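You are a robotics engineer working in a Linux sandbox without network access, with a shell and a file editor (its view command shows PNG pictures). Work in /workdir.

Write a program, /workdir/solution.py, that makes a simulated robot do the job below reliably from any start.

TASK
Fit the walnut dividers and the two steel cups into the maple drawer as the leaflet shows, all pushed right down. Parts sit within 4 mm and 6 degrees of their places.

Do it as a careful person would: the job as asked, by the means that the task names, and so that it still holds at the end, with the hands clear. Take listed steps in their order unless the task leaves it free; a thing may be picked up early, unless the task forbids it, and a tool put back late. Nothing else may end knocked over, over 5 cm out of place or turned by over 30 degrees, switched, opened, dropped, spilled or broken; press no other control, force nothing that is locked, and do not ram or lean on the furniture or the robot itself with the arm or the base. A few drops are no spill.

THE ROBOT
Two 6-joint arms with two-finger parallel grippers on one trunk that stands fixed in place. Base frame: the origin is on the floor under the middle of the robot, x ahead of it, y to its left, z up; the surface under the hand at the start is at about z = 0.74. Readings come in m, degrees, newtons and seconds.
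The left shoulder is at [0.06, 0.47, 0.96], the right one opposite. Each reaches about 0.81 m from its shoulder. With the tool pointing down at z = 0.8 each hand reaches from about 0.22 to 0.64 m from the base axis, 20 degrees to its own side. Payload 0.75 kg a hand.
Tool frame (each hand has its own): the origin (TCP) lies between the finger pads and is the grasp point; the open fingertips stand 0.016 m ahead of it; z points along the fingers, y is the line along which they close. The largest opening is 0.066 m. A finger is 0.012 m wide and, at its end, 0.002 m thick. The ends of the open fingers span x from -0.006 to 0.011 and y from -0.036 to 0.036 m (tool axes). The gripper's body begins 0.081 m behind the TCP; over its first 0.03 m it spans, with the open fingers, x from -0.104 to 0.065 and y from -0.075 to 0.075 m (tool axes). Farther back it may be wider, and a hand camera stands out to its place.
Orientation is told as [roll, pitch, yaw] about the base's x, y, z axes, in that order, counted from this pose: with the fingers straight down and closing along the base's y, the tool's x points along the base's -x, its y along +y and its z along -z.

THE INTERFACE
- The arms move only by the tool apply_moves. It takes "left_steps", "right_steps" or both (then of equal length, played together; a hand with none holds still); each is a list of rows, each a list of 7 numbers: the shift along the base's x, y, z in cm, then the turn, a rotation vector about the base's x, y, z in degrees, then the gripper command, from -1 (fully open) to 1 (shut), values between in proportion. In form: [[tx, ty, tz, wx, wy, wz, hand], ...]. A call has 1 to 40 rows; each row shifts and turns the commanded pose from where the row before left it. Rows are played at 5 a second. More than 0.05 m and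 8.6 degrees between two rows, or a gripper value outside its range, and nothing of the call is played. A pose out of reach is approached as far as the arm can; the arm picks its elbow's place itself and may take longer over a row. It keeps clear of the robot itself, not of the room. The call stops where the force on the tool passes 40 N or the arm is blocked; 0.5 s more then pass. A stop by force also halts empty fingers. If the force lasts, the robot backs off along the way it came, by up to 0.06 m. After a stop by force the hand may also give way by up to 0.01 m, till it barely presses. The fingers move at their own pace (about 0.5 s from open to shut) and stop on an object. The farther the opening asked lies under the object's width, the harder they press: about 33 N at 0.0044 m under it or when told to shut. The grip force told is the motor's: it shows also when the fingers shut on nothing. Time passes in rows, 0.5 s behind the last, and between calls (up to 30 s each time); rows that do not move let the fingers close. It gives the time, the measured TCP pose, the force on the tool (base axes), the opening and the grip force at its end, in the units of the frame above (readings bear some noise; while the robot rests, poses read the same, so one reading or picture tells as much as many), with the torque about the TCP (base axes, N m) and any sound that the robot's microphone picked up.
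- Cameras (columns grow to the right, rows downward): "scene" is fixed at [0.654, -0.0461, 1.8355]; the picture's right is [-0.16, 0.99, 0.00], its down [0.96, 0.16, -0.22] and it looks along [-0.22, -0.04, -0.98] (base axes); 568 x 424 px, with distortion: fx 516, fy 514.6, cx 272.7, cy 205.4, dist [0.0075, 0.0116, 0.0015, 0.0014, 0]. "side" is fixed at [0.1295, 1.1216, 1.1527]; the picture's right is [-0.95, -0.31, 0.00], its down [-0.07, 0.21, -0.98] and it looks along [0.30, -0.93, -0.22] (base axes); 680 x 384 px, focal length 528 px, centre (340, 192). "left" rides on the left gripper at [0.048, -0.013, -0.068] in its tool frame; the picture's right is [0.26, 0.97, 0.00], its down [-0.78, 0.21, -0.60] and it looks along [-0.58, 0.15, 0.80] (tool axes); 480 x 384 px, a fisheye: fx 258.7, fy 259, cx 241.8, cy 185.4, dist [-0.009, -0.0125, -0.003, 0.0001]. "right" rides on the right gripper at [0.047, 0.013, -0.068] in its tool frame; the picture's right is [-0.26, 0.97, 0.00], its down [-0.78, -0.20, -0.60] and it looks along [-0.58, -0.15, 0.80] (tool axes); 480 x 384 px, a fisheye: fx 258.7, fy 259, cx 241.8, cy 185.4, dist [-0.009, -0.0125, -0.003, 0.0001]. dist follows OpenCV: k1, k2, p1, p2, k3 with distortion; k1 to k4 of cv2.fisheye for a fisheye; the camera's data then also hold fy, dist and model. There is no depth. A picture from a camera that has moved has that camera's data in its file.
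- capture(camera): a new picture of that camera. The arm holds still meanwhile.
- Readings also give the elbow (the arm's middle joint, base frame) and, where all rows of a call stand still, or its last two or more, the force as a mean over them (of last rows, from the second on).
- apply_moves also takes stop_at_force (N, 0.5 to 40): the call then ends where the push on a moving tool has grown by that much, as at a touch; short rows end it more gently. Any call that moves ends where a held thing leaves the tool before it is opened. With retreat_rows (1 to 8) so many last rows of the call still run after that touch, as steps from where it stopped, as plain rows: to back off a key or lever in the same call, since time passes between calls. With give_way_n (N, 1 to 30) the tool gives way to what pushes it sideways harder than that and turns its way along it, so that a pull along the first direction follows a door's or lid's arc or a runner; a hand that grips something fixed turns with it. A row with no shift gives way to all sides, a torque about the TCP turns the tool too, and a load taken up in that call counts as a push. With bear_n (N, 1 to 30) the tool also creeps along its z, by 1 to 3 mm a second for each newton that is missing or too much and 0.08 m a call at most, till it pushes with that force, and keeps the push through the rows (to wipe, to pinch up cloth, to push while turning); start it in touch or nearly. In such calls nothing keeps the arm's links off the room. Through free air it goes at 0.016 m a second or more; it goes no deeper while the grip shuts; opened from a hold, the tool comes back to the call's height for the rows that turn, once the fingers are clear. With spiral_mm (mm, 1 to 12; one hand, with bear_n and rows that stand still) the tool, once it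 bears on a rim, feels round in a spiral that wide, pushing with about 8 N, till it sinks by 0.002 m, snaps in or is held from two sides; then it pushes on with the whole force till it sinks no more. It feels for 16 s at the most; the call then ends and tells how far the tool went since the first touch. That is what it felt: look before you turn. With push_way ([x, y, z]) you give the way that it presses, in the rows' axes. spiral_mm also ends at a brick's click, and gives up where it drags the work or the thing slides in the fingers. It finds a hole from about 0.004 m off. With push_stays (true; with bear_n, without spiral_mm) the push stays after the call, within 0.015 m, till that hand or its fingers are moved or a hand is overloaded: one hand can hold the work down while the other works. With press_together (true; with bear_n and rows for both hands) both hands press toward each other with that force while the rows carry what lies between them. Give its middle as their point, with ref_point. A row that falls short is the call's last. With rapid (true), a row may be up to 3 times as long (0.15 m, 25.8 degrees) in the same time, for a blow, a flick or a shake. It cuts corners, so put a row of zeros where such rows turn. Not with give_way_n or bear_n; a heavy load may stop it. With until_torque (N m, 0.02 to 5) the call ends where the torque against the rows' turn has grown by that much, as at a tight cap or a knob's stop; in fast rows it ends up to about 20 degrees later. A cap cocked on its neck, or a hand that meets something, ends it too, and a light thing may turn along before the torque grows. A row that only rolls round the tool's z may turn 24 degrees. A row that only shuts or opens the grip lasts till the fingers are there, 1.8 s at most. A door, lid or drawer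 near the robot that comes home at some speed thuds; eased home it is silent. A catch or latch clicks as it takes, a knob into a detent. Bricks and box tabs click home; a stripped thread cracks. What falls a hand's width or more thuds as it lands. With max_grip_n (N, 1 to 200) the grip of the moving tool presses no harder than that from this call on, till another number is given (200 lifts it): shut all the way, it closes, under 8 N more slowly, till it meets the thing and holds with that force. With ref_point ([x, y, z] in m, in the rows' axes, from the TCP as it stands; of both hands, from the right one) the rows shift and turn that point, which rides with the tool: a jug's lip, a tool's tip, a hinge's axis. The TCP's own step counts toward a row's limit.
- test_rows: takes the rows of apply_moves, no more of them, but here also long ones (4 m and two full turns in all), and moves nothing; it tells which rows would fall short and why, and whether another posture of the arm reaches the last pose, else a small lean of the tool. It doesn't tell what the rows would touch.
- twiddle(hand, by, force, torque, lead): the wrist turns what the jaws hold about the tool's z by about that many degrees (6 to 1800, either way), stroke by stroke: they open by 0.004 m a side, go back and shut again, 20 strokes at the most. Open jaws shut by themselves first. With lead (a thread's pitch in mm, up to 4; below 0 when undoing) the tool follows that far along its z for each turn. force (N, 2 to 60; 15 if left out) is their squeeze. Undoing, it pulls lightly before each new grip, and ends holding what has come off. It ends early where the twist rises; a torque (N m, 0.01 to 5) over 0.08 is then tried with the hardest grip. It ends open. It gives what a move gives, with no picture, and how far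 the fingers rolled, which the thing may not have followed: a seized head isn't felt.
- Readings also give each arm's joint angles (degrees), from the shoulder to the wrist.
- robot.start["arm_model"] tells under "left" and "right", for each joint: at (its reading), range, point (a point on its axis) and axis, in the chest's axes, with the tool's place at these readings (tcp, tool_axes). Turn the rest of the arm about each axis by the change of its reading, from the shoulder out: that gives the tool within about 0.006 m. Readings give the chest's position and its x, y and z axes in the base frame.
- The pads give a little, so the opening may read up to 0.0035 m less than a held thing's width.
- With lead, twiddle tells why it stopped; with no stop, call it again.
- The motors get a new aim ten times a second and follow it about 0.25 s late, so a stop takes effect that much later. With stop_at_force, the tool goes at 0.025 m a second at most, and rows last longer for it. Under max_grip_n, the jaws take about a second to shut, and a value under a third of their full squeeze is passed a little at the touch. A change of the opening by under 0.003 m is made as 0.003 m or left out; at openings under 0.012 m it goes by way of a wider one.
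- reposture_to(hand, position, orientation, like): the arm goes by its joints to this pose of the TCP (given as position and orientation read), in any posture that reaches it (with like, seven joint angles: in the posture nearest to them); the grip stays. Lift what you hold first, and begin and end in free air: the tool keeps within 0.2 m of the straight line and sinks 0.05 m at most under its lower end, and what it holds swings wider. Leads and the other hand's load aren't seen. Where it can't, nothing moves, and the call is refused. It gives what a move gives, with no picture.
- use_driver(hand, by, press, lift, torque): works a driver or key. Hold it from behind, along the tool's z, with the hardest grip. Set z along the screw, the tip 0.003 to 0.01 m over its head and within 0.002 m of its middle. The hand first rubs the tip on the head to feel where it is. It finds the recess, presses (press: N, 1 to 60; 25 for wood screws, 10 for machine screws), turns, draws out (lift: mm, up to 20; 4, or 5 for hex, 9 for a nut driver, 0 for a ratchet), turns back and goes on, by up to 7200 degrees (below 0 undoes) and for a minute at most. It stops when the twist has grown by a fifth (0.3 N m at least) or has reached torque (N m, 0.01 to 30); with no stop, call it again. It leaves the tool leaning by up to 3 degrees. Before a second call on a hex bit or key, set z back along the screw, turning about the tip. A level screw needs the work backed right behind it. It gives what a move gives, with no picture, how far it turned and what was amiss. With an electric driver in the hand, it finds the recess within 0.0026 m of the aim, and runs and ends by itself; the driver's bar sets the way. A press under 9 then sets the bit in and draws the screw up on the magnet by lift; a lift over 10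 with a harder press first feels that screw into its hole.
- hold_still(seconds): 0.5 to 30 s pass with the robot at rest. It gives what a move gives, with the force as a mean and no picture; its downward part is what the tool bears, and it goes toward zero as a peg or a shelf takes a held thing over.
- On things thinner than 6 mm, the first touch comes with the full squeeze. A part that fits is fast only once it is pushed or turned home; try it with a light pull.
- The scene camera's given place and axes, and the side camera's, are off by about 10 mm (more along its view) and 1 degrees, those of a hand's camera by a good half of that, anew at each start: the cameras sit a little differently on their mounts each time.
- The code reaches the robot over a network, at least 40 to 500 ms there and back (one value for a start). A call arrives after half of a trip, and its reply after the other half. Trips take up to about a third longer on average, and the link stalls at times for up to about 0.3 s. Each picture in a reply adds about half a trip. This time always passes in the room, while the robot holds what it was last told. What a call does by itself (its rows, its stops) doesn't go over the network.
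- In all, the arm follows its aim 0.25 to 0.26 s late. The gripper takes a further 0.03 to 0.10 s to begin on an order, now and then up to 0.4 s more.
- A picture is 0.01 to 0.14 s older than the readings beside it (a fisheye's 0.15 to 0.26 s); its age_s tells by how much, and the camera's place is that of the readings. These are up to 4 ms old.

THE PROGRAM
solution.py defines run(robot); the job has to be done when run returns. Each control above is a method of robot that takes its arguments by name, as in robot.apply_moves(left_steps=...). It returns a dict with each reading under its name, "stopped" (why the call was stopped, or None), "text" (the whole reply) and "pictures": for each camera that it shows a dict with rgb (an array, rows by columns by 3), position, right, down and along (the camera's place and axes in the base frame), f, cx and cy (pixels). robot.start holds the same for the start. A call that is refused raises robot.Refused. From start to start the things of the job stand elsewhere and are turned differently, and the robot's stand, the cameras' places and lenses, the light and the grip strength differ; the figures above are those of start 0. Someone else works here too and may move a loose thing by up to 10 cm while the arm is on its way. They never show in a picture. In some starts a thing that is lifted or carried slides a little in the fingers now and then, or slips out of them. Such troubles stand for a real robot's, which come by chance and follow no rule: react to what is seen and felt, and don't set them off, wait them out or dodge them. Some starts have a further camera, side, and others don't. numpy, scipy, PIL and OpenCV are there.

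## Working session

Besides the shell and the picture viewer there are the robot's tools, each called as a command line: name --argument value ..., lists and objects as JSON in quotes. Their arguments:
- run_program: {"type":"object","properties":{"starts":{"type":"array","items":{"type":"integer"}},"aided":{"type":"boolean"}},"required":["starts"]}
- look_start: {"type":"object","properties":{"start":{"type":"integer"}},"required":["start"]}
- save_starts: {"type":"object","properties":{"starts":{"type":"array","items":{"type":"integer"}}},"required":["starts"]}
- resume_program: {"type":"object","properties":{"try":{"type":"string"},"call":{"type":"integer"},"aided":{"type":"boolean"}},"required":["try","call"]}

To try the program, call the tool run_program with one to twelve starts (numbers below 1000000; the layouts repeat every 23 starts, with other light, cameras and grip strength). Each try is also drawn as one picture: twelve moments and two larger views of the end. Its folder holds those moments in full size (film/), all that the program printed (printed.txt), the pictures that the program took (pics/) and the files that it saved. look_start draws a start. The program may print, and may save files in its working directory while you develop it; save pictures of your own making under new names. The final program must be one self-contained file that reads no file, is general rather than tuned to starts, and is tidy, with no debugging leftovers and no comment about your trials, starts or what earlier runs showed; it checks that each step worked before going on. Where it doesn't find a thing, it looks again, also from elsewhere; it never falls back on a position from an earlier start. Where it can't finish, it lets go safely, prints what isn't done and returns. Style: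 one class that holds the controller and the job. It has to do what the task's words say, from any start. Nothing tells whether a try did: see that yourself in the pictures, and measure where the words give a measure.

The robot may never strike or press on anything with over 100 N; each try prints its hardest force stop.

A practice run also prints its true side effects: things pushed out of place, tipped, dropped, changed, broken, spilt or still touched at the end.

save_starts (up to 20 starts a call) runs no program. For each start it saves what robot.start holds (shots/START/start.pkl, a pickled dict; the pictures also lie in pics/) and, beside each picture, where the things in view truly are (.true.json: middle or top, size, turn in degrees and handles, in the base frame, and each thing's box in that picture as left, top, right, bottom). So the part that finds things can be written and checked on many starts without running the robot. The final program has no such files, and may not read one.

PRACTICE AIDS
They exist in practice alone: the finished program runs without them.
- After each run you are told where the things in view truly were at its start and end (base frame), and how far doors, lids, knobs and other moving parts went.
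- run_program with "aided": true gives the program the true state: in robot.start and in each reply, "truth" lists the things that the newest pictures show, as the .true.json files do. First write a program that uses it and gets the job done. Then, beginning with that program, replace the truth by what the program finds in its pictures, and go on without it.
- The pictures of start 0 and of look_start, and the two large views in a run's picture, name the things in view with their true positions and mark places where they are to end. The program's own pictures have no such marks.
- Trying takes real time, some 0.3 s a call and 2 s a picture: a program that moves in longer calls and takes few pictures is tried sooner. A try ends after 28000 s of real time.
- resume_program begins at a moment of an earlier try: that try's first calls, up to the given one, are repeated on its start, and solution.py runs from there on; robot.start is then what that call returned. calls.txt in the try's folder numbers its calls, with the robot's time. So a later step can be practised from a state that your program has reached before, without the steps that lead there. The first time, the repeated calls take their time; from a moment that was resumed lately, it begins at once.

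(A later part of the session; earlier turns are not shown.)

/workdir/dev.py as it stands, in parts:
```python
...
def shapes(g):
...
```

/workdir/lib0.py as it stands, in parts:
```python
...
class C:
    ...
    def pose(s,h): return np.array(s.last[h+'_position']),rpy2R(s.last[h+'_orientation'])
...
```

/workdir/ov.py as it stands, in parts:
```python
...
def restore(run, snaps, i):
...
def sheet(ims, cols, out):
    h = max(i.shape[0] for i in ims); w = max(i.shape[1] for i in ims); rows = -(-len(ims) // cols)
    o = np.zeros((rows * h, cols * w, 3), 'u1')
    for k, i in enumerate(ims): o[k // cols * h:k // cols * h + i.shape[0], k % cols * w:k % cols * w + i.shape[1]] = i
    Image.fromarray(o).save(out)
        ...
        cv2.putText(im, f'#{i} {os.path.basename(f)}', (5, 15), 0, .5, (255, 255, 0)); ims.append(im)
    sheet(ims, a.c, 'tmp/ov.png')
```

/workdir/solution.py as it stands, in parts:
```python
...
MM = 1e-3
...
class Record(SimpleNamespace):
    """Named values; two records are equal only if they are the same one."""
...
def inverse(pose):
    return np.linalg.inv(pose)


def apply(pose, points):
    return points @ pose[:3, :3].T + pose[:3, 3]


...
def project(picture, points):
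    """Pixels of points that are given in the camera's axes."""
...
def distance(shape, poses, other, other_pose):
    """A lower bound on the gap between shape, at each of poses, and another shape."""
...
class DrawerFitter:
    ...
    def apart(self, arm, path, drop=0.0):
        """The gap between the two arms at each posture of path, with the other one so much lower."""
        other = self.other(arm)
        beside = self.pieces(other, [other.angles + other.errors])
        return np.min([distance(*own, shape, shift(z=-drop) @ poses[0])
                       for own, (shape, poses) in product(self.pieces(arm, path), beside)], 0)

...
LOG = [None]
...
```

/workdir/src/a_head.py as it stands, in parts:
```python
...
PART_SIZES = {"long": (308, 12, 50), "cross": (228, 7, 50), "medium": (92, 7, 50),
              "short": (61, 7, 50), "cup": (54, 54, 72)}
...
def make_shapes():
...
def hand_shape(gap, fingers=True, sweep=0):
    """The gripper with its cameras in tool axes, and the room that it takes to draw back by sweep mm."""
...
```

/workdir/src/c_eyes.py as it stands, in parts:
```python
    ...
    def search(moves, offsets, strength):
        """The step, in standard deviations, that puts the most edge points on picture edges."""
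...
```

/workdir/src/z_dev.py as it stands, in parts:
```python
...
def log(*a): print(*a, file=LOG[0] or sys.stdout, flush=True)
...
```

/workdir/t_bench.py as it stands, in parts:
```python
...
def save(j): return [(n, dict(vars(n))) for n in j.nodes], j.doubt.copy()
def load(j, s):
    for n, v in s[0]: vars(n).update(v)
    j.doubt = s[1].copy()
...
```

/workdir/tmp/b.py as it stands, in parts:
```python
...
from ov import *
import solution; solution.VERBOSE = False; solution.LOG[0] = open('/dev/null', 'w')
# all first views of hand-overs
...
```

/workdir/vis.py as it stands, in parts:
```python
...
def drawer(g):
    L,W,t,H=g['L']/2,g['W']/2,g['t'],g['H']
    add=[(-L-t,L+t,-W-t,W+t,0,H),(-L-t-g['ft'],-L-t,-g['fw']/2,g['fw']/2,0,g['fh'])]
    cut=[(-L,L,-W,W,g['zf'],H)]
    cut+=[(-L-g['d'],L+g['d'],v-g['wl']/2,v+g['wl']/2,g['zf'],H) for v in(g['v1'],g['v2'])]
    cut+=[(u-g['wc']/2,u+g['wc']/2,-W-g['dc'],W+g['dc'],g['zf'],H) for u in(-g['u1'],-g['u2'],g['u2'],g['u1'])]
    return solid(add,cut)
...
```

View /workdir/tmp/m.png

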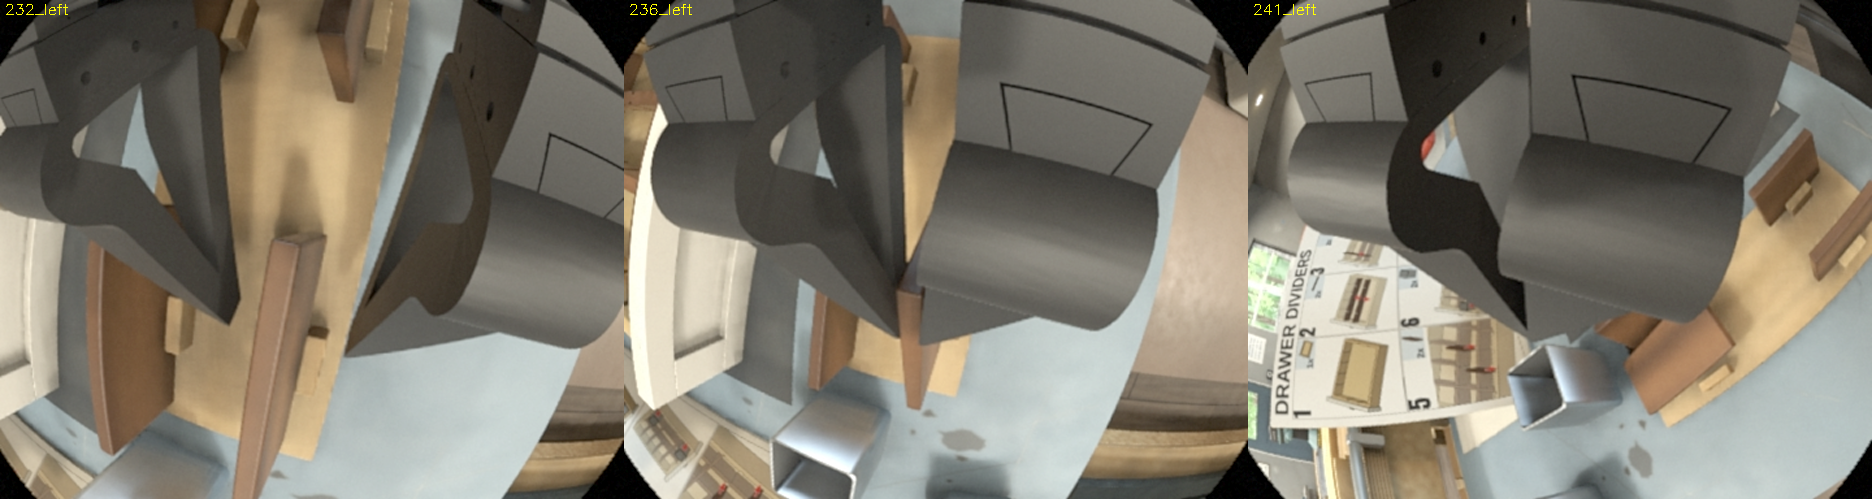

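```bash
cd /workdir && export OMP_NUM_THREADS=1 OPENBLAS_NUM_THREADS=1; cat ov.py | head -50; grep -n "\[195 490s\]" -B5 runs/019_start245/log.txt | cut -c1-150;  grep -n "\[299 767s\]" -B5 runs/019_start245/log.txt | cut -c1-150
```

```text
"""ov.py RUN fit# fit# ... [-s scale] [-c cols] [-r] : overlays of the estimate after each fit (state before next fit if same picture, else refit)"""
import sys, pickle, json, glob, os, importlib.util
import numpy as np, cv2
from PIL import Image
import solution as S
from solution import *
def load_pic(run, n):
    fs = sorted(f for f in glob.glob(f'{run}/pics/*.png') if not os.path.basename(f).startswith('000'))
    return fs[n - 1]
def pic(f):
    d = json.load(open(f[:-4] + '.json')); d['rgb'] = np.array(Image.open(f).convert('RGB')); return d
def restore(run, snaps, i):
    sn = pickle.loads(snaps[i])
    j = S.DrawerFitter.__new__(S.Dev); j.shapes = make_shapes(); j.snaps = []; j.moves = []
    j.nodes = [Record(**n) for n in sn['nodes']]; j.doubt = sn['doubt'].astype(float); j.doubt = (j.doubt + j.doubt.T) / 2
    w, V = np.linalg.eigh(j.doubt); j.doubt = (V * np.maximum(w, 1e-14)) @ V.T
    for n in j.nodes:
        n.parent = None if n.parent is None else j.nodes[n.parent]; n.shape = j.shapes.get(n.kind)
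    j.arms = [n for n in j.nodes if n.kind == 'hand']
    for a in j.arms:
        a.camera = [n for n in j.nodes if n.parent is a and n.kind == 'camera'][0]
        a.held = ([n for n in j.nodes if n.parent is a and n.kind != 'camera'] + [None])[0]
    j.drawer = ([n for n in j.nodes if n.kind == 'drawer'] + [None])[0]; j.parts = [n for n in j.nodes if n.kind in PART_SIZES]
    j.robot = Record(pics=0, calls=0); j.refresh()
    cam = j.nodes[sn['cam']]
    f = load_pic(run, sn['pic']) if sn['pic'] else f'{run}/pics/000_{cam.name}.png'
    return j, j.shoot(cam, pic(f)), [j.nodes[b] for b in sn['bodies']], f
def draw(j, shot, bodies, scale=2, lines=True, gamma=0.7):
    im = cv2.resize((255 * (shot.picture['rgb'] / 255.) ** gamma).astype('u1'), None, fx=scale, fy=scale, interpolation=cv2.INTER_CUBIC)
    if lines:
        e = j.outline(shot, bodies, 5)
        if len(e.pixels):
            _, st, ex, hid = j.candidates(shot, e, 3); ok = ((st > .25) & (abs(ex) < 1)).any(1)
            for p, o, h in zip(e.pixels, ok, hid):
                cv2.circle(im, tuple(np.round(((p + .5) * scale - .5) * 16).astype(int)), 14, (0, 255, 0) if o else (0, 120, 255) if h < .5 else (255, 0, 0), -1, cv2.LINE_AA, 4)
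    return im[::-1, ::-1].copy() if shot.camera.parent else im
def sheet(ims, cols, out):
    h = max(i.shape[0] for i in ims); w = max(i.shape[1] for i in ims); rows = -(-len(ims) // cols)
    o = np.zeros((rows * h, cols * w, 3), 'u1')
    for k, i in enumerate(ims): o[k // cols * h:k // cols * h + i.shape[0], k % cols * w:k % cols * w + i.shape[1]] = i
    Image.fromarray(o).save(out)
if __name__ == '__main__':
    import argparse
    ap = argparse.ArgumentParser(); ap.add_argument('run'); ap.add_argument('fits', nargs='+', type=int); ap.add_argument('-s', type=float, default=2); ap.add_argument('-c', type=int, default=2)
    ap.add_argument('-r', action='store_true'); ap.add_argument('-b', action='store_true'); ap.add_argument('-a', action='store_true'); a = ap.parse_args()
    run = glob.glob(f'runs/{a.run}*')[0]; snaps = pickle.load(open(run + '/snaps.pkl', 'rb'))[0]; ims = []
    for i in a.fits:
        j, shot, bodies, f = restore(run, snaps, i)
        if not a.b and not a.r: j.fit(shot, bodies, 0.001)
        im = draw(j, shot, [j.drawer] + j.parts if a.a else bodies, a.s, not a.r)
230-[192 480s] wiggle1 cross [1.4 2.4 5.2] [ 1.3 -1.6  6.5] F [-14.2  12.   18.4] inhand [ 0.6 -0.4 -1.   0.7  0.9 -0.1]
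231-    fit#184 right drawer+long 0.94 [ 0.2 -0.1  0.1  0.  -0.  -0. ]
232-    fit#185 left drawer+long 0.93 [-0. -0. -0. -0.  0.  0.]
233-    fit#186 right cross 0.86 [ 1.3 -0.  -0.   0.1 -0.2 -0. ]
234-    fit#187 left cross 0.82 [ 0.   0.  -0.1 -0.   0.   0.1]
235:[195 490s] wiggle2 cross [2.8 2.3 5.1] [ 2.7 -1.4  6.6] F [-11.   10.8  17.1] inhand [ 1.6 -0.5 -0.3  0.7  1.1 -0.1]
418-[296 756s] wiggle1 cross [0.4 2.1 5.4] [ 0.3 -1.   5.9] F [-16.3  11.2  23.7] inhand [-1.4 -0.4 -2.2  1.5  1.3 -0.1]
419-    fit#338 right drawer+long 0.94 [ 0.8 -0.7 -0.  -0.  -0.  -0.1]
420-    fit#339 left drawer+long 0.92 [ 0.9 -0.4  0.1 -0.  -0.  -0.1]
421-    fit#340 right cross 0.81 [-0.9  0.   0.3  0.   0.   0. ]
422-    fit#341 left cross 0.74 [ 0.   0.  -0.1 -0.   0.   0. ]
423:[299 767s] wiggle2 cross [-0.2  2.7  5.2] [-0.2 -1.6  6.6] F [-14.   10.5  26.4] inhand [-2.1 -0.4 -2.8  1.5  1.2 -0.2]
```

```bash
cd /workdir && export OMP_NUM_THREADS=1 OPENBLAS_NUM_THREADS=1; cat > t_touch.py <<'E'
from ov import *
import solution; solution.VERBOSE = False; solution.LOG[0] = open('/dev/null', 'w')
np.set_printoptions(precision=1, suppress=True, linewidth=200)
r, i = sys.argv[1].split(':'); run = 'runs/' + r.replace('_', '_start'); snaps = pickle.load(open(run + '/snaps.pkl', 'rb'))[0]
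j, shot, bodies, f = restore(run, snaps, int(i))
arm = [a for a in j.arms if a.held][0]
for k, box in enumerate(arm.shape.boxes):
    s = Record(boxes=box[None])
    d = [(distance(s, arm.pose, t.shape, t.pose)[0] / MM, t.kind) for t in j.nodes if t.shape and t is not arm and t is not arm.held]
    print(k, box.T.ravel() / MM, '%.1f %s' % min(d))
print('apart', j.apart(arm, [arm.angles + arm.errors]) / MM); print(np.round(inverse(j.drawer.pose) @ arm.pose * [1, 1, 1, 1000], 2))
im = cv2.resize((255 * (shot.picture['rgb'] / 255.) ** .6).astype('u1'), None, fx=3, fy=3, interpolation=cv2.INTER_CUBIC)
raw = im.copy()
for box in arm.shape.boxes[-4:]:
    c = np.array(list(product(*box.T)))
    for a, b in product(range(8), repeat=2):
        if a < b and bin(a ^ b).count('1') == 1:
            p = project(shot.picture, apply(inverse(shot.camera.pose) @ arm.pose, np.linspace(c[a], c[b], 10)))
            cv2.polylines(im, [np.round((p + .5) * 3 - .5).astype('i4')], False, (0, 255, 0), 1, cv2.LINE_AA)
Image.fromarray(im[::-1, ::-1]).save('tmp/ov.png')
E
python t_touch.py 019_245:186
```

```text
0 [-4.   8.  -5.9 -2.9 11.  16. ] 7.0 long
1 [-4.   8.   2.9  5.9 11.  16. ] 7.2 long
2 [-6.  10.  -7.9 -2.9  6.  11. ] 7.7 long
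3 [-6.  10.   2.9  7.9  6.  11. ] 7.9 long
4 [ -9.   11.  -10.9  -2.9  -1.    6. ] 9.2 long
5 [-9.  11.   2.9 10.9 -1.   6. ] 9.5 long
6 [-12.   12.  -13.9  -2.9  -9.   -1. ] 11.6 long
7 [-12.   12.    2.9  13.9  -9.   -1. ] 12.0 long
8 [-16.   14.  -17.9  -2.9 -18.   -9. ] 11.5 long
9 [-16.   14.    2.9  17.9 -18.   -9. ] 11.0 long
10 [-20.   17.  -22.9  -2.9 -30.  -18. ] 7.5 long
11 [-20.   17.    2.9  22.9 -30.  -18. ] 6.9 long
12 [-25.   22.  -27.9  -2.9 -42.  -30. ] 9.0 long
13 [-25.   22.    2.9  27.9 -42.  -30. ] 8.9 long
14 [-27.   31.  -30.9  -2.9 -81.  -42. ] 18.4 long
15 [-27.   31.    2.9  30.9 -81.  -42. ] 18.3 long
16 [ -27.   27.  -75.   75. -108.  -81.] 11.7 drawer
17 [ 40.  66. -27.  27. -92. -62.] 47.6 drawer
18 [-110.  -30.  -22.   22. -148.  -97.] 21.8 drawer
19 [ -35.   35.  -35.   35. -225. -108.] 37.5 drawer
apart [61.9]
[[   0.     1.     0.   -91.3]
 [   0.9   -0.     0.5   -8.6]
 [   0.5   -0.    -0.9   53.9]
 [   0.     0.     0.  1000. ]]
```

View /workdir/tmp/ov.png

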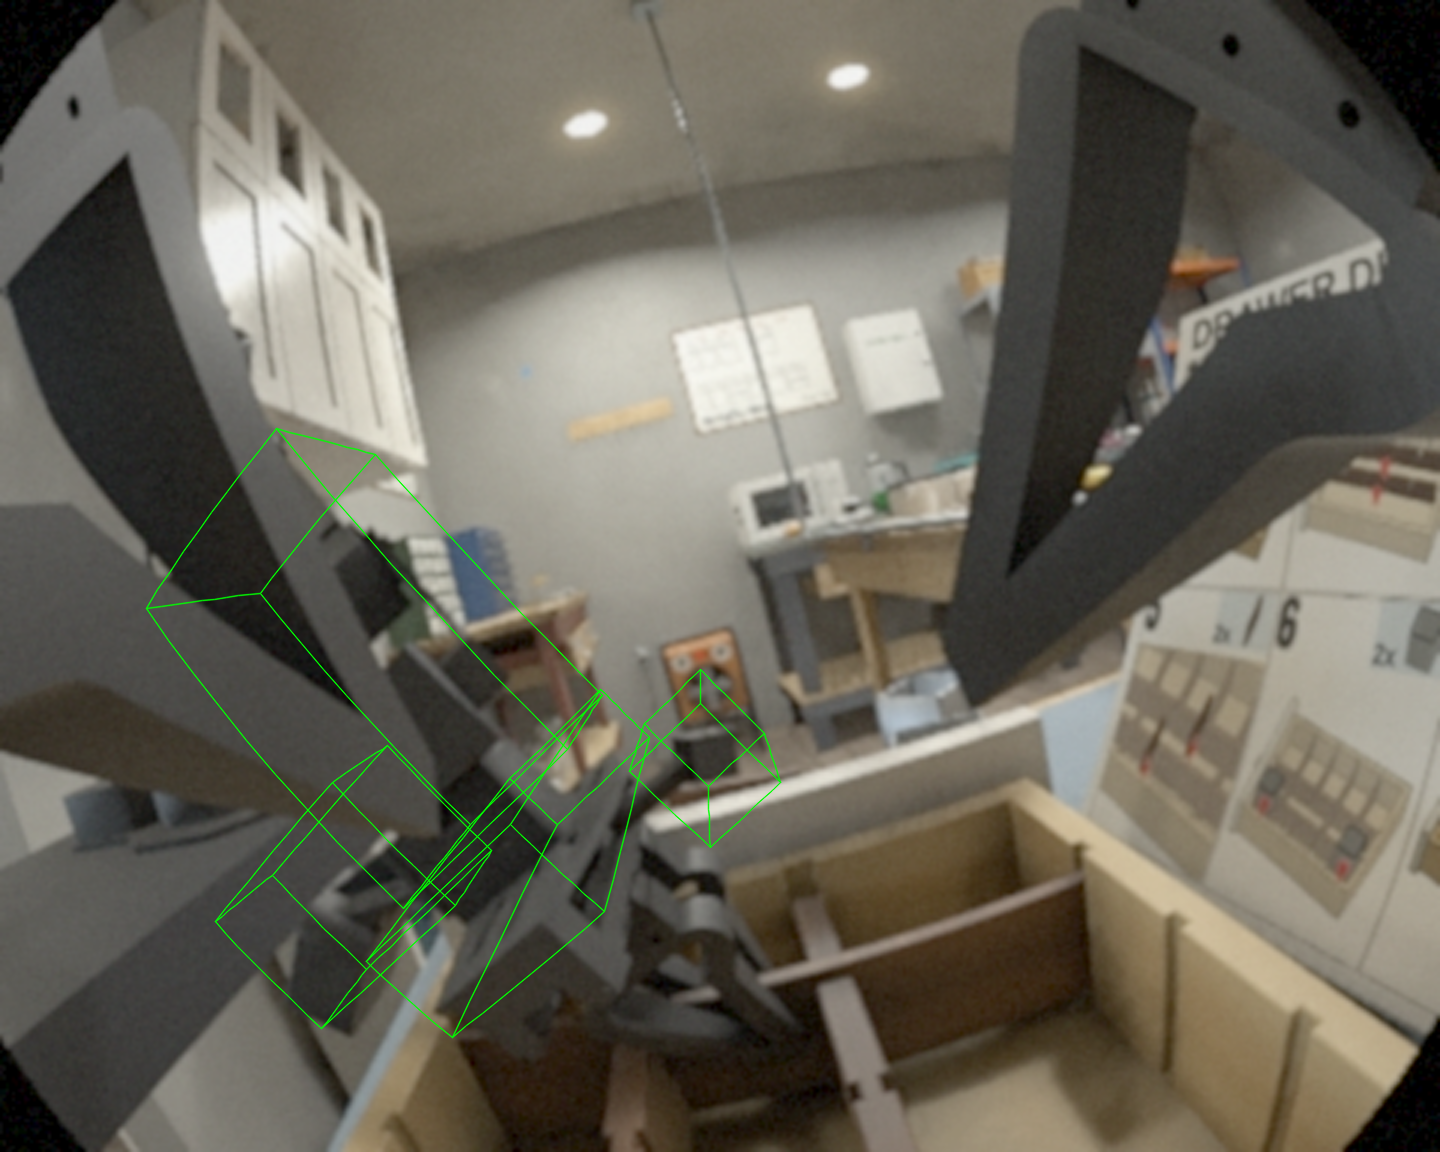

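```bash
cd /workdir && export OMP_NUM_THREADS=1 OPENBLAS_NUM_THREADS=1; cat > t_hand.py <<'E'
"""rectified pinhole views of the other gripper, with model boxes"""
from ov import *
import solution; solution.VERBOSE = False; solution.LOG[0] = open('/dev/null', 'w')
np.set_printoptions(precision=2, suppress=True, linewidth=200)
import glob
cands = []
for run in sys.argv[1:]:
    run = 'runs/' + run.replace('_', '_start'); snaps = pickle.load(open(run + '/snaps.pkl', 'rb'))[0]
    last = None
    for i, s in enumerate(snaps):
        sn = pickle.loads(s); n = sn['nodes']; cam = n[sn['cam']]
        if cam['name'] == 'scene' or sn['pic'] == last: continue
        last = sn['pic']
        other = n[2 - cam['parent']]
        rel = inverse(other['pose']) @ cam['pose']; tgt = np.array([0, 0, -.07])
        d = tgt - rel[:3, 3]; r = np.linalg.norm(d); c = rel[:3, 2] @ d / r
        if r < .3 and c > .72 and other['gap'] < .015: cands.append((run, i, -d / r, r, c))
print(len(cands))
ims = []
for want in ([0, 1, 0], [0, -1, 0], [-1, 0, 0], [1, 0, 0], [-.7, .7, 0], [-.7, -.7, 0]):
    run, i, d, r, c = max(cands, key=lambda k: k[2] @ want + .5 * k[4] - k[3]); print(want, run, i, d, r, c)
    j, shot, bodies, f = restore(run, pickle.load(open(run + '/snaps.pkl', 'rb'))[0], i)
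    arm = j.other(shot.camera.parent); eye = apply(inverse(arm.pose), shot.camera.pose[:3, 3])
    tgt = np.array([0, 0, -.07]); z = (tgt - eye) / np.linalg.norm(tgt - eye); x = np.cross([0, 0, 1], z); x /= np.linalg.norm(x); y = np.cross(z, x)
    N = 620; g = (np.mgrid[:N, :N] - N / 2) * .00036
    pts = tgt + g[1][..., None] * x + g[0][..., None] * y
    px = project(shot.picture, apply(inverse(shot.camera.pose) @ arm.pose, pts)).astype('f4')
    im = cv2.remap((255 * (shot.picture['rgb'] / 255.) ** .55).astype('u1'), px, None, cv2.INTER_CUBIC)
    for box in arm.shape.boxes[-6:]:
        cs = np.array(list(product(*box.T))) - eye; p = np.c_[cs @ x, cs @ y] / (cs @ z)[:, None] * np.linalg.norm(tgt - eye) / .00036 + N / 2
        for a, b in product(range(8), repeat=2):
            if a < b and bin(a ^ b).count('1') == 1: cv2.line(im, tuple(p[a].astype(int)), tuple(p[b].astype(int)), (0, 255, 0), 1, cv2.LINE_AA)
    cv2.putText(im, f'from {np.round(d, 2)} right {np.round(x, 2)}', (5, 15), 0, .5, (255, 255, 0)); ims.append(im)
sheet(ims, 3, 'tmp/ov.png')
E
python t_hand.py 019_245 019_230 019_233 019_241 019_242 017_206 017_209
```

```text
1242
[0, 1, 0] runs/019_start242 365 [-0.06  1.   -0.04] 0.22284824208413642 0.9946727726314877
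[0, -1, 0] runs/019_start245 504 [-0.01 -1.    0.05] 0.22268542633094932 0.9939776801741028
[-1, 0, 0] runs/019_start230 399 [-0.99 -0.12  0.09] 0.2494382190889522 0.9962587496186915
[1, 0, 0] runs/019_start245 454 [0.96 0.05 0.28] 0.19654392328513448 0.9805028067294319
[-0.7, 0.7, 0] runs/019_start241 35 [-0.62  0.78  0.11] 0.21038944813698204 0.9260558359448052
[-0.7, -0.7, 0] runs/017_start206 416 [-0.6  -0.79  0.1 ] 0.1971125392720771 0.9804513662527207
```

View /workdir/tmp/ov.png

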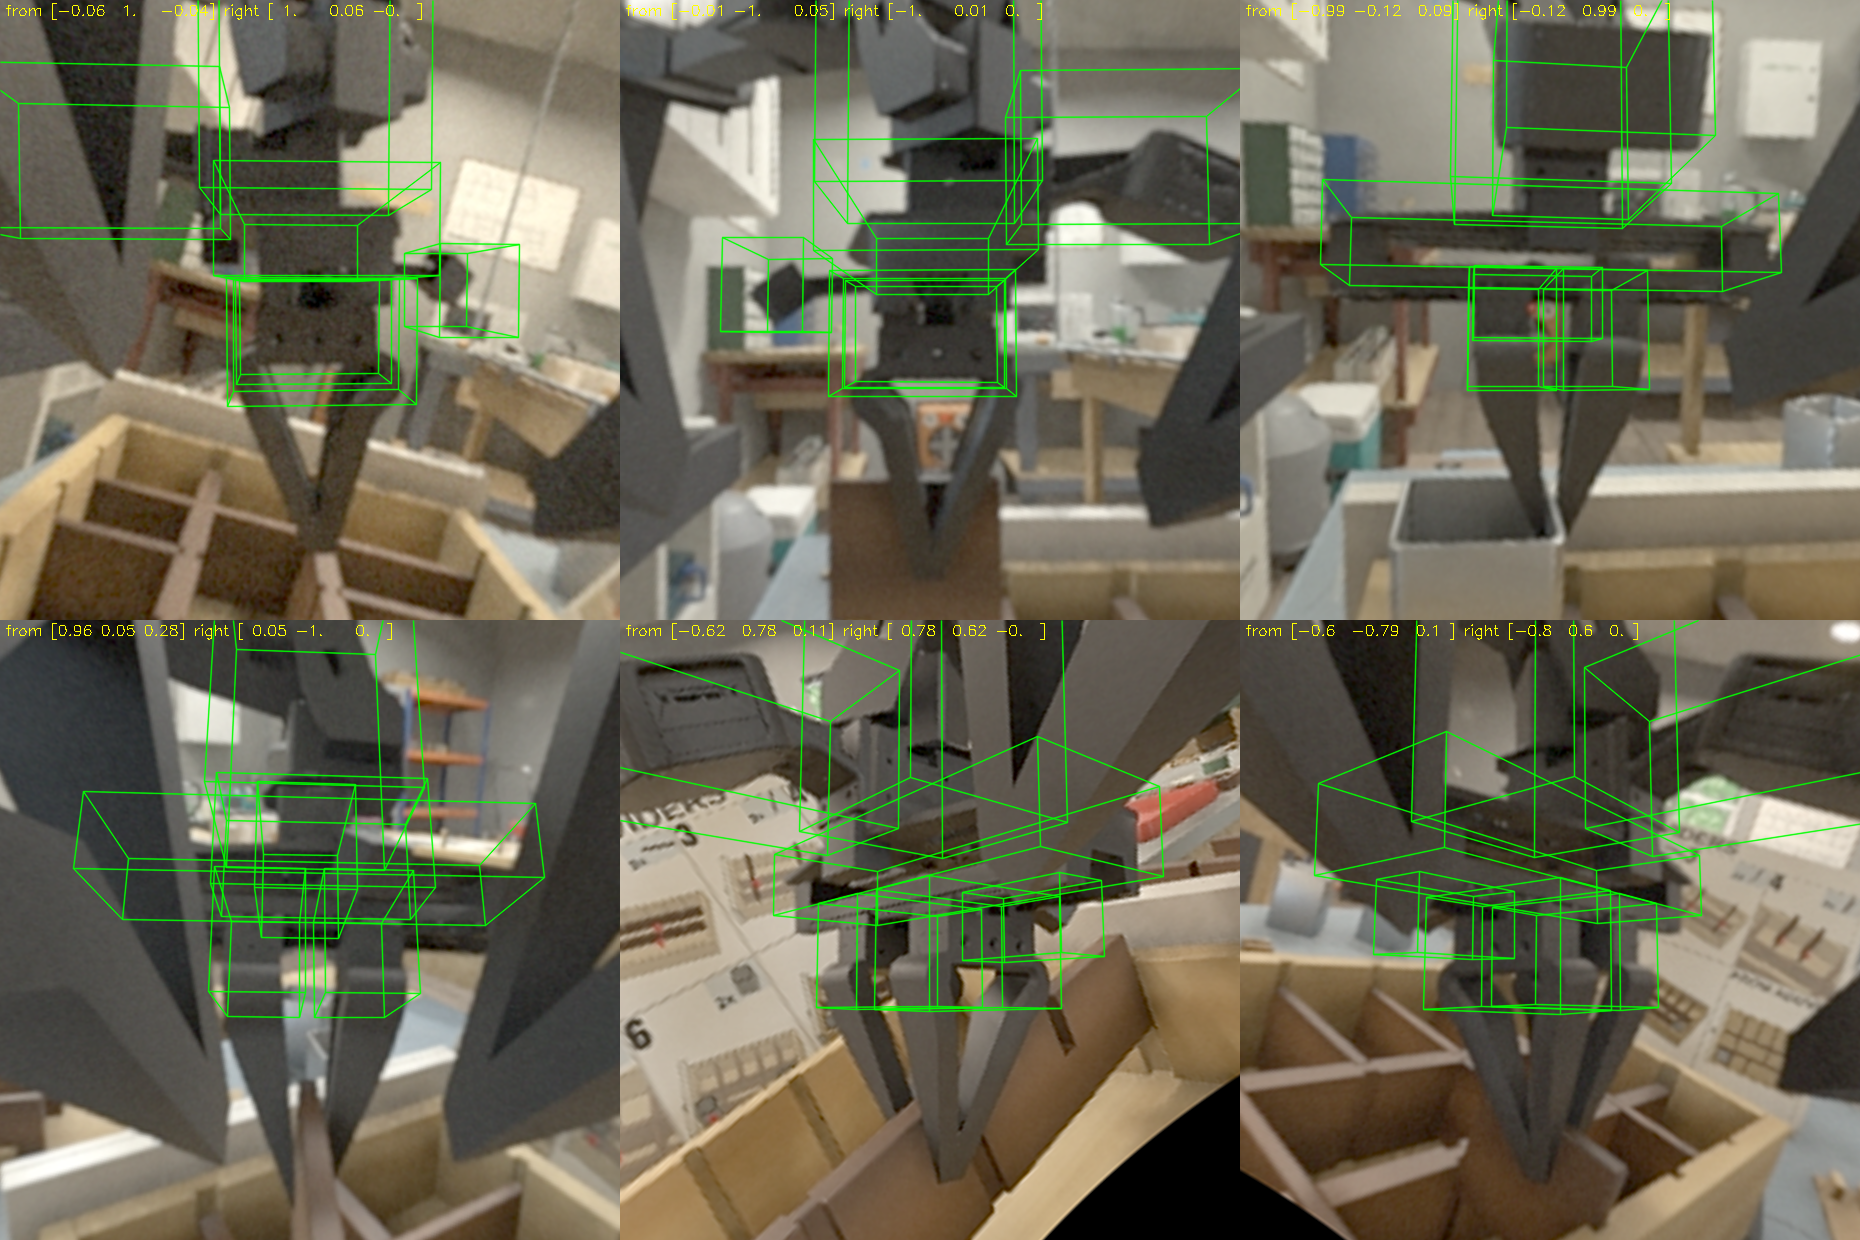

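```bash
cd /workdir && export OMP_NUM_THREADS=1 OPENBLAS_NUM_THREADS=1; cat > t_clear.py <<'E'
from ov import *
import re
np.set_printoptions(precision=1, suppress=True, linewidth=200)
rows = []
for run in sorted(glob.glob('runs/01[2679]_*')):
    try: snaps = pickle.load(open(run + '/snaps.pkl', 'rb'))[0]
    except Exception: continue
    lines = open(run + '/log.txt').read().split('\n'); fit = None; prev = None
    for l in lines:
        m = re.search(r'fit#(\d+)', l)
        if m: fit = int(m.group(1))
        elif re.search(r'\] (down|wiggle)', l): prev = fit, l
        elif (' seated ' in l or 'did not go in' in l) and prev:
            sn = pickle.loads(snaps[prev[0]]); n = sn['nodes']; shapes = make_shapes() if not rows else shapes
            held = [x for x in n if x['parent'] in (0, 2) and x['kind'] != 'camera'][0]; arm = n[held['parent']]
            hs = hand_shape(arm['gap']); out = []
            for idx in ([0, 1, 2, 3, 4, 5], [6, 7, 8, 9], [10, 11], [12, 13], [14, 15], [16], [17], [18]):
                out.append(min(distance(Record(boxes=hs.boxes[idx]), arm['pose'], shapes[t['kind']], t['pose'])[0] / MM for t in n if t['kind'] in ('drawer', *PART_SIZES) and t is not held))
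            F = re.search(r'F \[(.*?)\]', prev[1]).group(1); h = re.findall(r'\[(.*?)\]', prev[1])[1:3]
            rows.append((run[5:], prev[0], held['kind'], np.array(out), np.round(arm['pose'][2, :2], 2).tolist(), F, [x.split()[2] for x in h]))
for k, name in enumerate('tip mid1 mid2 mid3 root rail fisheye d405'.split()):
    print('==', name)
    for r in sorted(rows, key=lambda r: r[3][k])[:7]: print('  ', *r)
E
python t_clear.py
```

```text
== tip
   012_start54 180 cross [-0.1  0.4  5.9 15.4 20.  16.2 38.4 39.7] [0.22, 0.01] -2.8  2.3 10.1 ['-0.5', '-0.3']
   012_start54 451 cup [ 0.  13.5 18.  29.9 41.8 56.9 56.4 82.3] [0.01, 0.02] -0.2  0.9  1.9 ['3.9', '3.2']
   012_start51 487 cup [  0.1  11.7  16.6  27.9  38.7  77.7  58.2 100.8] [-0.12, 0.01] -0.1 -1.4  0.7 ['5.1', '4.4']
   016_start82 228 medium [ 0.6 -1.5  9.7 21.7 26.9 45.8 78.4  1. ] [0.6, 0.0]  1.3 -2.1  0.2 ['16.4', '15.6']
   012_start54 500 cup [ 0.6  6.7 12.8 17.6 24.6 51.8 86.5  8.3] [0.72, 0.02]  1.2 -0.6  0.5 ['15.9', '15.4']
   019_start245 774 cup [ 1.7  9.  13.1  8.  13.3 51.  71.5 63.1] [0.2, -0.0] -0.5  1.7  5.7 ['2.9', '5.3']
   019_start244 472 cup [ 1.9 13.1 23.7 29.3 26.4 52.9 28.6 99.9] [-0.6, -0.01] -2.5  3.1  0.5 ['1.3', '0.9']
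== mid1
   016_start82 228 medium [ 0.6 -1.5  9.7 21.7 26.9 45.8 78.4  1. ] [0.6, 0.0]  1.3 -2.1  0.2 ['16.4', '15.6']
   019_start233 218 medium [ 7.7 -0.5  3.1 11.7 23.7 45.5 18.4 94.9] [-0.48, 0.01] -0.3  1.9  3.1 ['0.3', '-0.3']
   012_start54 180 cross [-0.1  0.4  5.9 15.4 20.  16.2 38.4 39.7] [0.22, 0.01] -2.8  2.3 10.1 ['-0.5', '-0.3']
   019_start233 359 short [15.7  1.3  0.   6.7 18.7 33.6 71.9 18.1] [0.62, -0.01] -2.9  4.4  0.2 ['9.7', '10.4']
   019_start230 352 short [ 4.4  3.4 17.  26.5 34.  56.  23.9 99.6] [-0.37, -0.0] 0.9 0.  1.7 ['11.1', '10.3']
   017_start206 349 short [12.8  3.5  2.3 10.1 16.  46.9 15.9 94.1] [-0.5, -0.0] -2.8  3.8  0.9 ['6.6', '6.8']
   017_start209 487 cup [ 2.9  3.7  4.6 15.2 27.1 65.5 79.  82.9] [0.86, -0.02] -1.  -1.3  0.6 ['23.9', '23.9']
== mid2
   019_start233 359 short [15.7  1.3  0.   6.7 18.7 33.6 71.9 18.1] [0.62, -0.01] -2.9  4.4  0.2 ['9.7', '10.4']
   019_start241 342 short [ 7.8  8.8  1.3  1.2  9.6 40.7 57.8  3.6] [0.6, -0.01] -1.3  0.3  1.3 ['3.', '-0.7']
   017_start206 349 short [12.8  3.5  2.3 10.1 16.  46.9 15.9 94.1] [-0.5, -0.0] -2.8  3.8  0.9 ['6.6', '6.8']
   019_start245 490 medium [18.8  6.2  2.3  5.1 13.1 42.8  7.6 89.9] [-0.61, 0.0] -2.9 -2.7  2.2 ['4.6', '5.1']
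   012_start53 259 medium [19.7  7.   3.  11.  20.5 47.6 70.8 24. ] [0.49, -0.01]  1.  -1.9  0.9 ['1.2', '0.5']
   019_start233 218 medium [ 7.7 -0.5  3.1 11.7 23.7 45.5 18.4 94.9] [-0.48, 0.01] -0.3  1.9  3.1 ['0.3', '-0.3']
   019_start240 199 cross [13.2  6.2  3.2 11.8 21.6 18.5 16.1 52. ] [-0.26, -0.0] -4.3 -6.   5.3 ['-0.5', '-0.8']
== mid3
   019_start241 342 short [ 7.8  8.8  1.3  1.2  9.6 40.7 57.8  3.6] [0.6, -0.01] -1.3  0.3  1.3 ['3.', '-0.7']
   012_start54 239 medium [22.  12.4  7.   4.9 10.7 46.4 17.4 88.8] [-0.5, -0.01] -3.   3.7  1.9 ['0.2', '0.2']
   019_start230 311 short [ 5.7  5.8 12.2  5.   2.3 39.5 18.9 77. ] [-0.39, -0.01] -2.3  4.3  0.1 ['4.4', '3.9']
   019_start245 490 medium [18.8  6.2  2.3  5.1 13.1 42.8  7.6 89.9] [-0.61, 0.0] -2.9 -2.7  2.2 ['4.6', '5.1']
   019_start233 268 medium [22.4 12.9  7.7  5.5 11.6 45.6 18.1 89.4] [-0.49, -0.0] -1.4 -2.3  1.7 ['1.5', '2.3']
   012_start46 328 short [ 4.9  5.2 12.8  6.1  3.9 40.7 19.8 79.5] [-0.42, 0.0] -0.7  0.6  0.9 ['5.8', '5.8']
   019_start246 255 medium [27.2 17.3 11.1  6.2 15.5 46.2 66.3 29.9] [0.51, 0.0] -0.7 -0.3 10.6 ['0.1', '-0.8']
== root
   019_start230 311 short [ 5.7  5.8 12.2  5.   2.3 39.5 18.9 77. ] [-0.39, -0.01] -2.3  4.3  0.1 ['4.4', '3.9']
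   017_start209 180 cross [ 5.7  4.4 12.2  7.4  3.6 17.5 20.2 52.6] [-0.3, 0.01] -1.6 -1.3  6.3 ['-1.2', '-1.1']
   012_start46 328 short [ 4.9  5.2 12.8  6.1  3.9 40.7 19.8 79.5] [-0.42, 0.0] -0.7  0.6  0.9 ['5.8', '5.8']
   017_start209 319 short [ 7.3  4.7 11.3  7.2  4.6 43.3 21.6 80.1] [-0.27, -0.0]  0.  -0.3  6.1 ['-0.1', '-0.1']
   012_start46 220 medium [20.8 27.2 18.9 13.9  9.1 44.9 21.5 87.4] [-0.51, -0.0] -7.5 -6.5  5.4 ['-0.7', '-0.4']
   019_start244 258 medium [20.9 18.3 11.4  6.4  9.2 44.8 20.9 87.4] [-0.5, 0.0] -3.8 -2.7  7.5 ['-0.8', '-0.4']
   019_start241 342 short [ 7.8  8.8  1.3  1.2  9.6 40.7 57.8  3.6] [0.6, -0.01] -1.3  0.3  1.3 ['3.', '-0.7']
== rail
   019_start233 173 cross [12.1 12.   9.  11.4 16.8 10.9 10.  54.5] [-0.52, -0.0] -1.   0.6  6.9 ['-0.1', '-0.9']
   019_start245 345 cross [ 5.   9.4  8.2  8.6 18.1 11.3 47.6 20.5] [0.49, 0.0] -13.5   9.7  26.3 ['4.8', '6.6']
   019_start245 391 cross [ 6.  10.2  8.9  9.1 18.7 11.4 45.5 23. ] [0.47, 0.02] -4.2  2.8  6.  ['4.7', '6.']
   019_start245 241 cross [ 6.3 10.8  7.8  9.1 18.6 11.5 47.  22.1] [0.48, 0.01] -11.6   8.4  22.3 ['5.4', '5.8']
   019_start244 171 cross [12.3 11.8  9.3  8.8 16.1 11.9 17.3 51.5] [-0.39, -0.01] -2.9  3.9  9.9 ['-0.2', '-0.2']
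   012_start54 180 cross [-0.1  0.4  5.9 15.4 20.  16.2 38.4 39.7] [0.22, 0.01] -2.8  2.3 10.1 ['-0.5', '-0.3']
   017_start209 180 cross [ 5.7  4.4 12.2  7.4  3.6 17.5 20.2 52.6] [-0.3, 0.01] -1.6 -1.3  6.3 ['-1.2', '-1.1']
== fisheye
   016_start82 308 medium [ 7.   6.  11.6 18.8 26.2 45.4  7.2 99. ] [-0.72, 0.0] -1.   1.5  0.7 ['20.9', '20.4']
   016_start82 92 long [22.6 35.  36.8 31.9 29.  29.6  7.4 73.3] [-0.52, -0.01] -5.8  5.2  3.4 ['0.5', '-0.3']
   019_start245 490 medium [18.8  6.2  2.3  5.1 13.1 42.8  7.6 89.9] [-0.61, 0.0] -2.9 -2.7  2.2 ['4.6', '5.1']
   019_start233 173 cross [12.1 12.   9.  11.4 16.8 10.9 10.  54.5] [-0.52, -0.0] -1.   0.6  6.9 ['-0.1', '-0.9']
   019_start244 359 short [ 9.7 11.4  9.4  8.6 14.2 47.  11.5 92.8] [-0.51, 0.0] 0.1 0.5 0.5 ['5.', '4.7']
   017_start209 269 medium [18.4  9.8  6.8 13.2 20.  46.6 12.6 98.1] [-0.6, 0.01] -5.6 -6.6  1.8 ['12.1', '12.2']
   019_start237 276 medium [ 7.7  3.9  9.  15.9 26.3 45.8 12.7 99.7] [-0.63, 0.01] -2.3 -2.7  1.2 ['13.8', '13.9']
== d405
   016_start82 228 medium [ 0.6 -1.5  9.7 21.7 26.9 45.8 78.4  1. ] [0.6, 0.0]  1.3 -2.1  0.2 ['16.4', '15.6']
   019_start241 342 short [ 7.8  8.8  1.3  1.2  9.6 40.7 57.8  3.6] [0.6, -0.01] -1.3  0.3  1.3 ['3.', '-0.7']
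   019_start242 41 long [42.3 41.4 36.4 31.4 28.4 41.1 65.9  4.1] [0.6, -0.0]  0.   0.5 -0.3 ['11.1', '9.3']
   016_start78 491 cup [10.1 15.7 21.2 25.6 32.2 58.6 95.2  8.2] [0.74, -0.0] 0.5 1.1 0.5 ['13.8', '13.8']
   012_start54 500 cup [ 0.6  6.7 12.8 17.6 24.6 51.8 86.5  8.3] [0.72, 0.02]  1.2 -0.6  0.5 ['15.9', '15.4']
   019_start236 45 long [21.4 34.  46.5 55.6 58.2 36.9 65.3 12.2] [0.39, -0.0] -3.  -5.4  6.1 ['-0.4', '0.2']
   019_start233 455 cup [ 4.8 12.  19.3 24.8 32.4 61.4 92.2 17.6] [0.67, 0.0] 0.6 0.4 1.4 ['17.5', '17.1']
```

```bash
cd /workdir && cp -r src src_019 && for f in runs/01[679]_*/log.txt; do awk -v f=$f '/REFUSED/{r=r" | "$2" "$3} /^\[/{if(r!=""){print substr(f,6,12), r, "->", $1,$3,$4,$5}; r=""}' $f; done; python - <<'E'
import re,glob,numpy as np,collections
S=collections.defaultdict(list)
for f in glob.glob('runs/01[679]_*/log.txt'):
    buf=[]
    for l in open(f):
        m=re.match(r'\s+fit#\d+ (\w+) (\S+) ([\d.]+)',l)
        if m: buf.append(m.groups())
        elif l.startswith('['):
            w=l.split()
            if w[2]=='seated':
                best=collections.defaultdict(float)
                for c,k,s in buf:
                    if k==w[3]: best[c]=max(best[c],float(s))
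                S[w[3]].append(max(best.values()))
            buf=[]
for k,v in S.items(): print(k,len(v),np.sort(v)[:6])
E
```

```text
016_start78/  | right long -> [34 PLAN long pick
016_start78/  | right medium -> [230 wiggle0 medium [-0.4
016_start78/  | left medium -> [236 down medium [-0.7
016_start78/  | left medium -> [239 down medium [
016_start78/  | left medium -> [242 down medium [
016_start78/  | left medium -> [245 wiggle1 medium [
016_start78/  | right short | left short -> [340 down short [
016_start78/  | right short -> [384 down short [-0.2
016_start78/  | left cup -> [415 wiggle0 cup [
016_start78/  | left cup -> [421 down cup [
016_start82/  | right cross -> [132 PLAN cross pick
016_start82/  | left medium -> [276 PLAN medium pick
016_start82/  | right medium -> [291 SETBACK the medium
016_start82/  | scene cup -> [294 PLAN medium held
016_start82/  | right medium -> [306 PLAN medium held
016_start82/  | right medium -> [329 down medium [-0.4
016_start82/  | right short | left short -> [368 down short [-0.3
016_start82/  | left short -> [404 seated short [
016_start82/  | right cup -> [434 down cup [
016_start82/  | right cup -> [437 down cup [
017_start206  | right drawer -> [101 SETBACK the drawer
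017_start206  | scene drawer -> [106 PLAN cross pick
017_start206  | right medium -> [220 down medium [
017_start206  | right medium -> [252 down medium [-0.3
017_start206  | right medium -> [255 down medium [
017_start206  | right short -> [408 down short [-1.4
017_start206  | left cup -> [432 hover cup [-0.5
017_start209  | right cross -> [148 PLAN cross pick
017_start209  | right short | left short -> [329 down short [
017_start209  | right short -> [373 down short [-0.7
017_start209  | right cup -> [404 wiggle0 cup [
017_start209  | right cup -> [407 wiggle0 cup [
017_start209  | right cup -> [410 down cup [
017_start209  | right cup -> [413 down cup [
019_start230  | left medium -> [278 down medium [-0.2
019_start230  | right short | left short -> [318 down short [-0.7
019_start230  | right short -> [369 down short [-0.3
019_start230  | left cup -> [418 seated cup [
019_start233  | left medium -> [222 down medium [-0.6
019_start233  | left short -> [311 down short [-1.2
019_start233  | right short -> [314 down short [-0.2
019_start236  | left drawer -> [40 hover long [
019_start236  | left drawer | left cross | left drawer | left cross -> [113 hover cross [-0.3
019_start236  | left drawer | left cross -> [116 hover cross [-0.8
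019_start236  | left drawer -> [119 wiggle0 cross [
019_start236  | left drawer -> [122 wiggle0 cross [
019_start236  | left drawer -> [125 down cross [
019_start236  | left drawer -> [128 wiggle0 cross [
019_start236  | left drawer -> [131 down cross [-0.6
019_start236  | left drawer -> [135 seated cross [-0.1
019_start236  | left short -> [291 down short [-0.5
019_start236  | right short -> [294 down short [-0.7
019_start236  | left short -> [298 seated short [-0.
019_start236  | right short -> [334 down short [
019_start236  | left short -> [338 seated short [
019_start236  | right cup -> [363 wiggle0 cup [
019_start236  | left cup -> [386 PLAN cup held
019_start236  | left cup -> [414 seated cup [-0.1
019_start237  | right medium -> [277 down medium [-0.7
019_start237  | right medium -> [280 down medium [-0.3
019_start237  | right short | left short -> [323 down short [-0.1
019_start237  | right short -> [358 down short [-0.8
019_start240  | right cross | scene cup -> [110 PLAN cross pick
019_start240  | left medium -> [204 PLAN medium held
019_start241  | right medium -> [279 down medium [-1.
019_start241  | right short -> [312 down short [
019_start241  | right cup -> [379 wiggle0 cup [
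019_start241  | left cup -> [433 wiggle0 cup [
019_start241  | left cup -> [436 wiggle0 cup [
019_start241  | left cup -> [439 down cup [
019_start241  | left cup -> [442 down cup [-0.7
019_start242  | right short -> [325 down short [
019_start242  | right short | left short -> [359 down short [-0.6
019_start242  | left short -> [363 seated short [
019_start242  | right cup -> [421 hover cup [
019_start242  | right cup -> [427 wiggle0 cup [
019_start242  | right cup -> [430 wiggle0 cup [
019_start242  | right cup -> [433 down cup [
019_start242  | right cup -> [436 down cup [0.2
019_start244  | right short -> [312 down short [
019_start244  | right short -> [342 wiggle0 short [-0.8
019_start244  | right short -> [345 down short [-0.1
019_start244  | right short -> [348 down short [
019_start244  | left cup -> [426 down cup [1.
019_start245  | right long -> [74 hover long [-0.8
019_start245  | right short -> [458 wiggle0 short [-0.4
019_start245  | right short | left short -> [461 down short [-0.2
019_start245  | right short | left short -> [464 down short [
019_start245  | right short -> [495 down short [-0.9
019_start245  | right short -> [498 down short [-1.
019_start245  | right short | left short -> [502 seated short [-0.
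019_start245  | left cup | left cup -> [521 hover cup [
019_start245  | left cup -> [524 hover cup [-0.3
019_start245  | right cup -> [527 wiggle0 cup [-5.
019_start245  | left cup -> [634 seated cup [0.1
019_start246  | right short -> [295 down short [
019_start246  | right short -> [329 down short [0.3
019_start246  | left short -> [333 seated short [
019_start246  | left cup -> [393 hover cup [
019_start246  | left cup -> [399 wiggle0 cup [-0.5
019_start246  | left cup -> [402 wiggle0 cup [-1.4
long 30 [0.86 0.89 0.9  0.91 0.91 0.91]
cross 29 [0.86 0.87 0.89 0.89 0.89 0.9 ]
medium 26 [0.86 0.87 0.88 0.89 0.89 0.89]
short 26 [0.61 0.73 0.78 0.79 0.8  0.8 ]
cup 25 [0.73 0.78 0.78 0.79 0.79 0.79]
```

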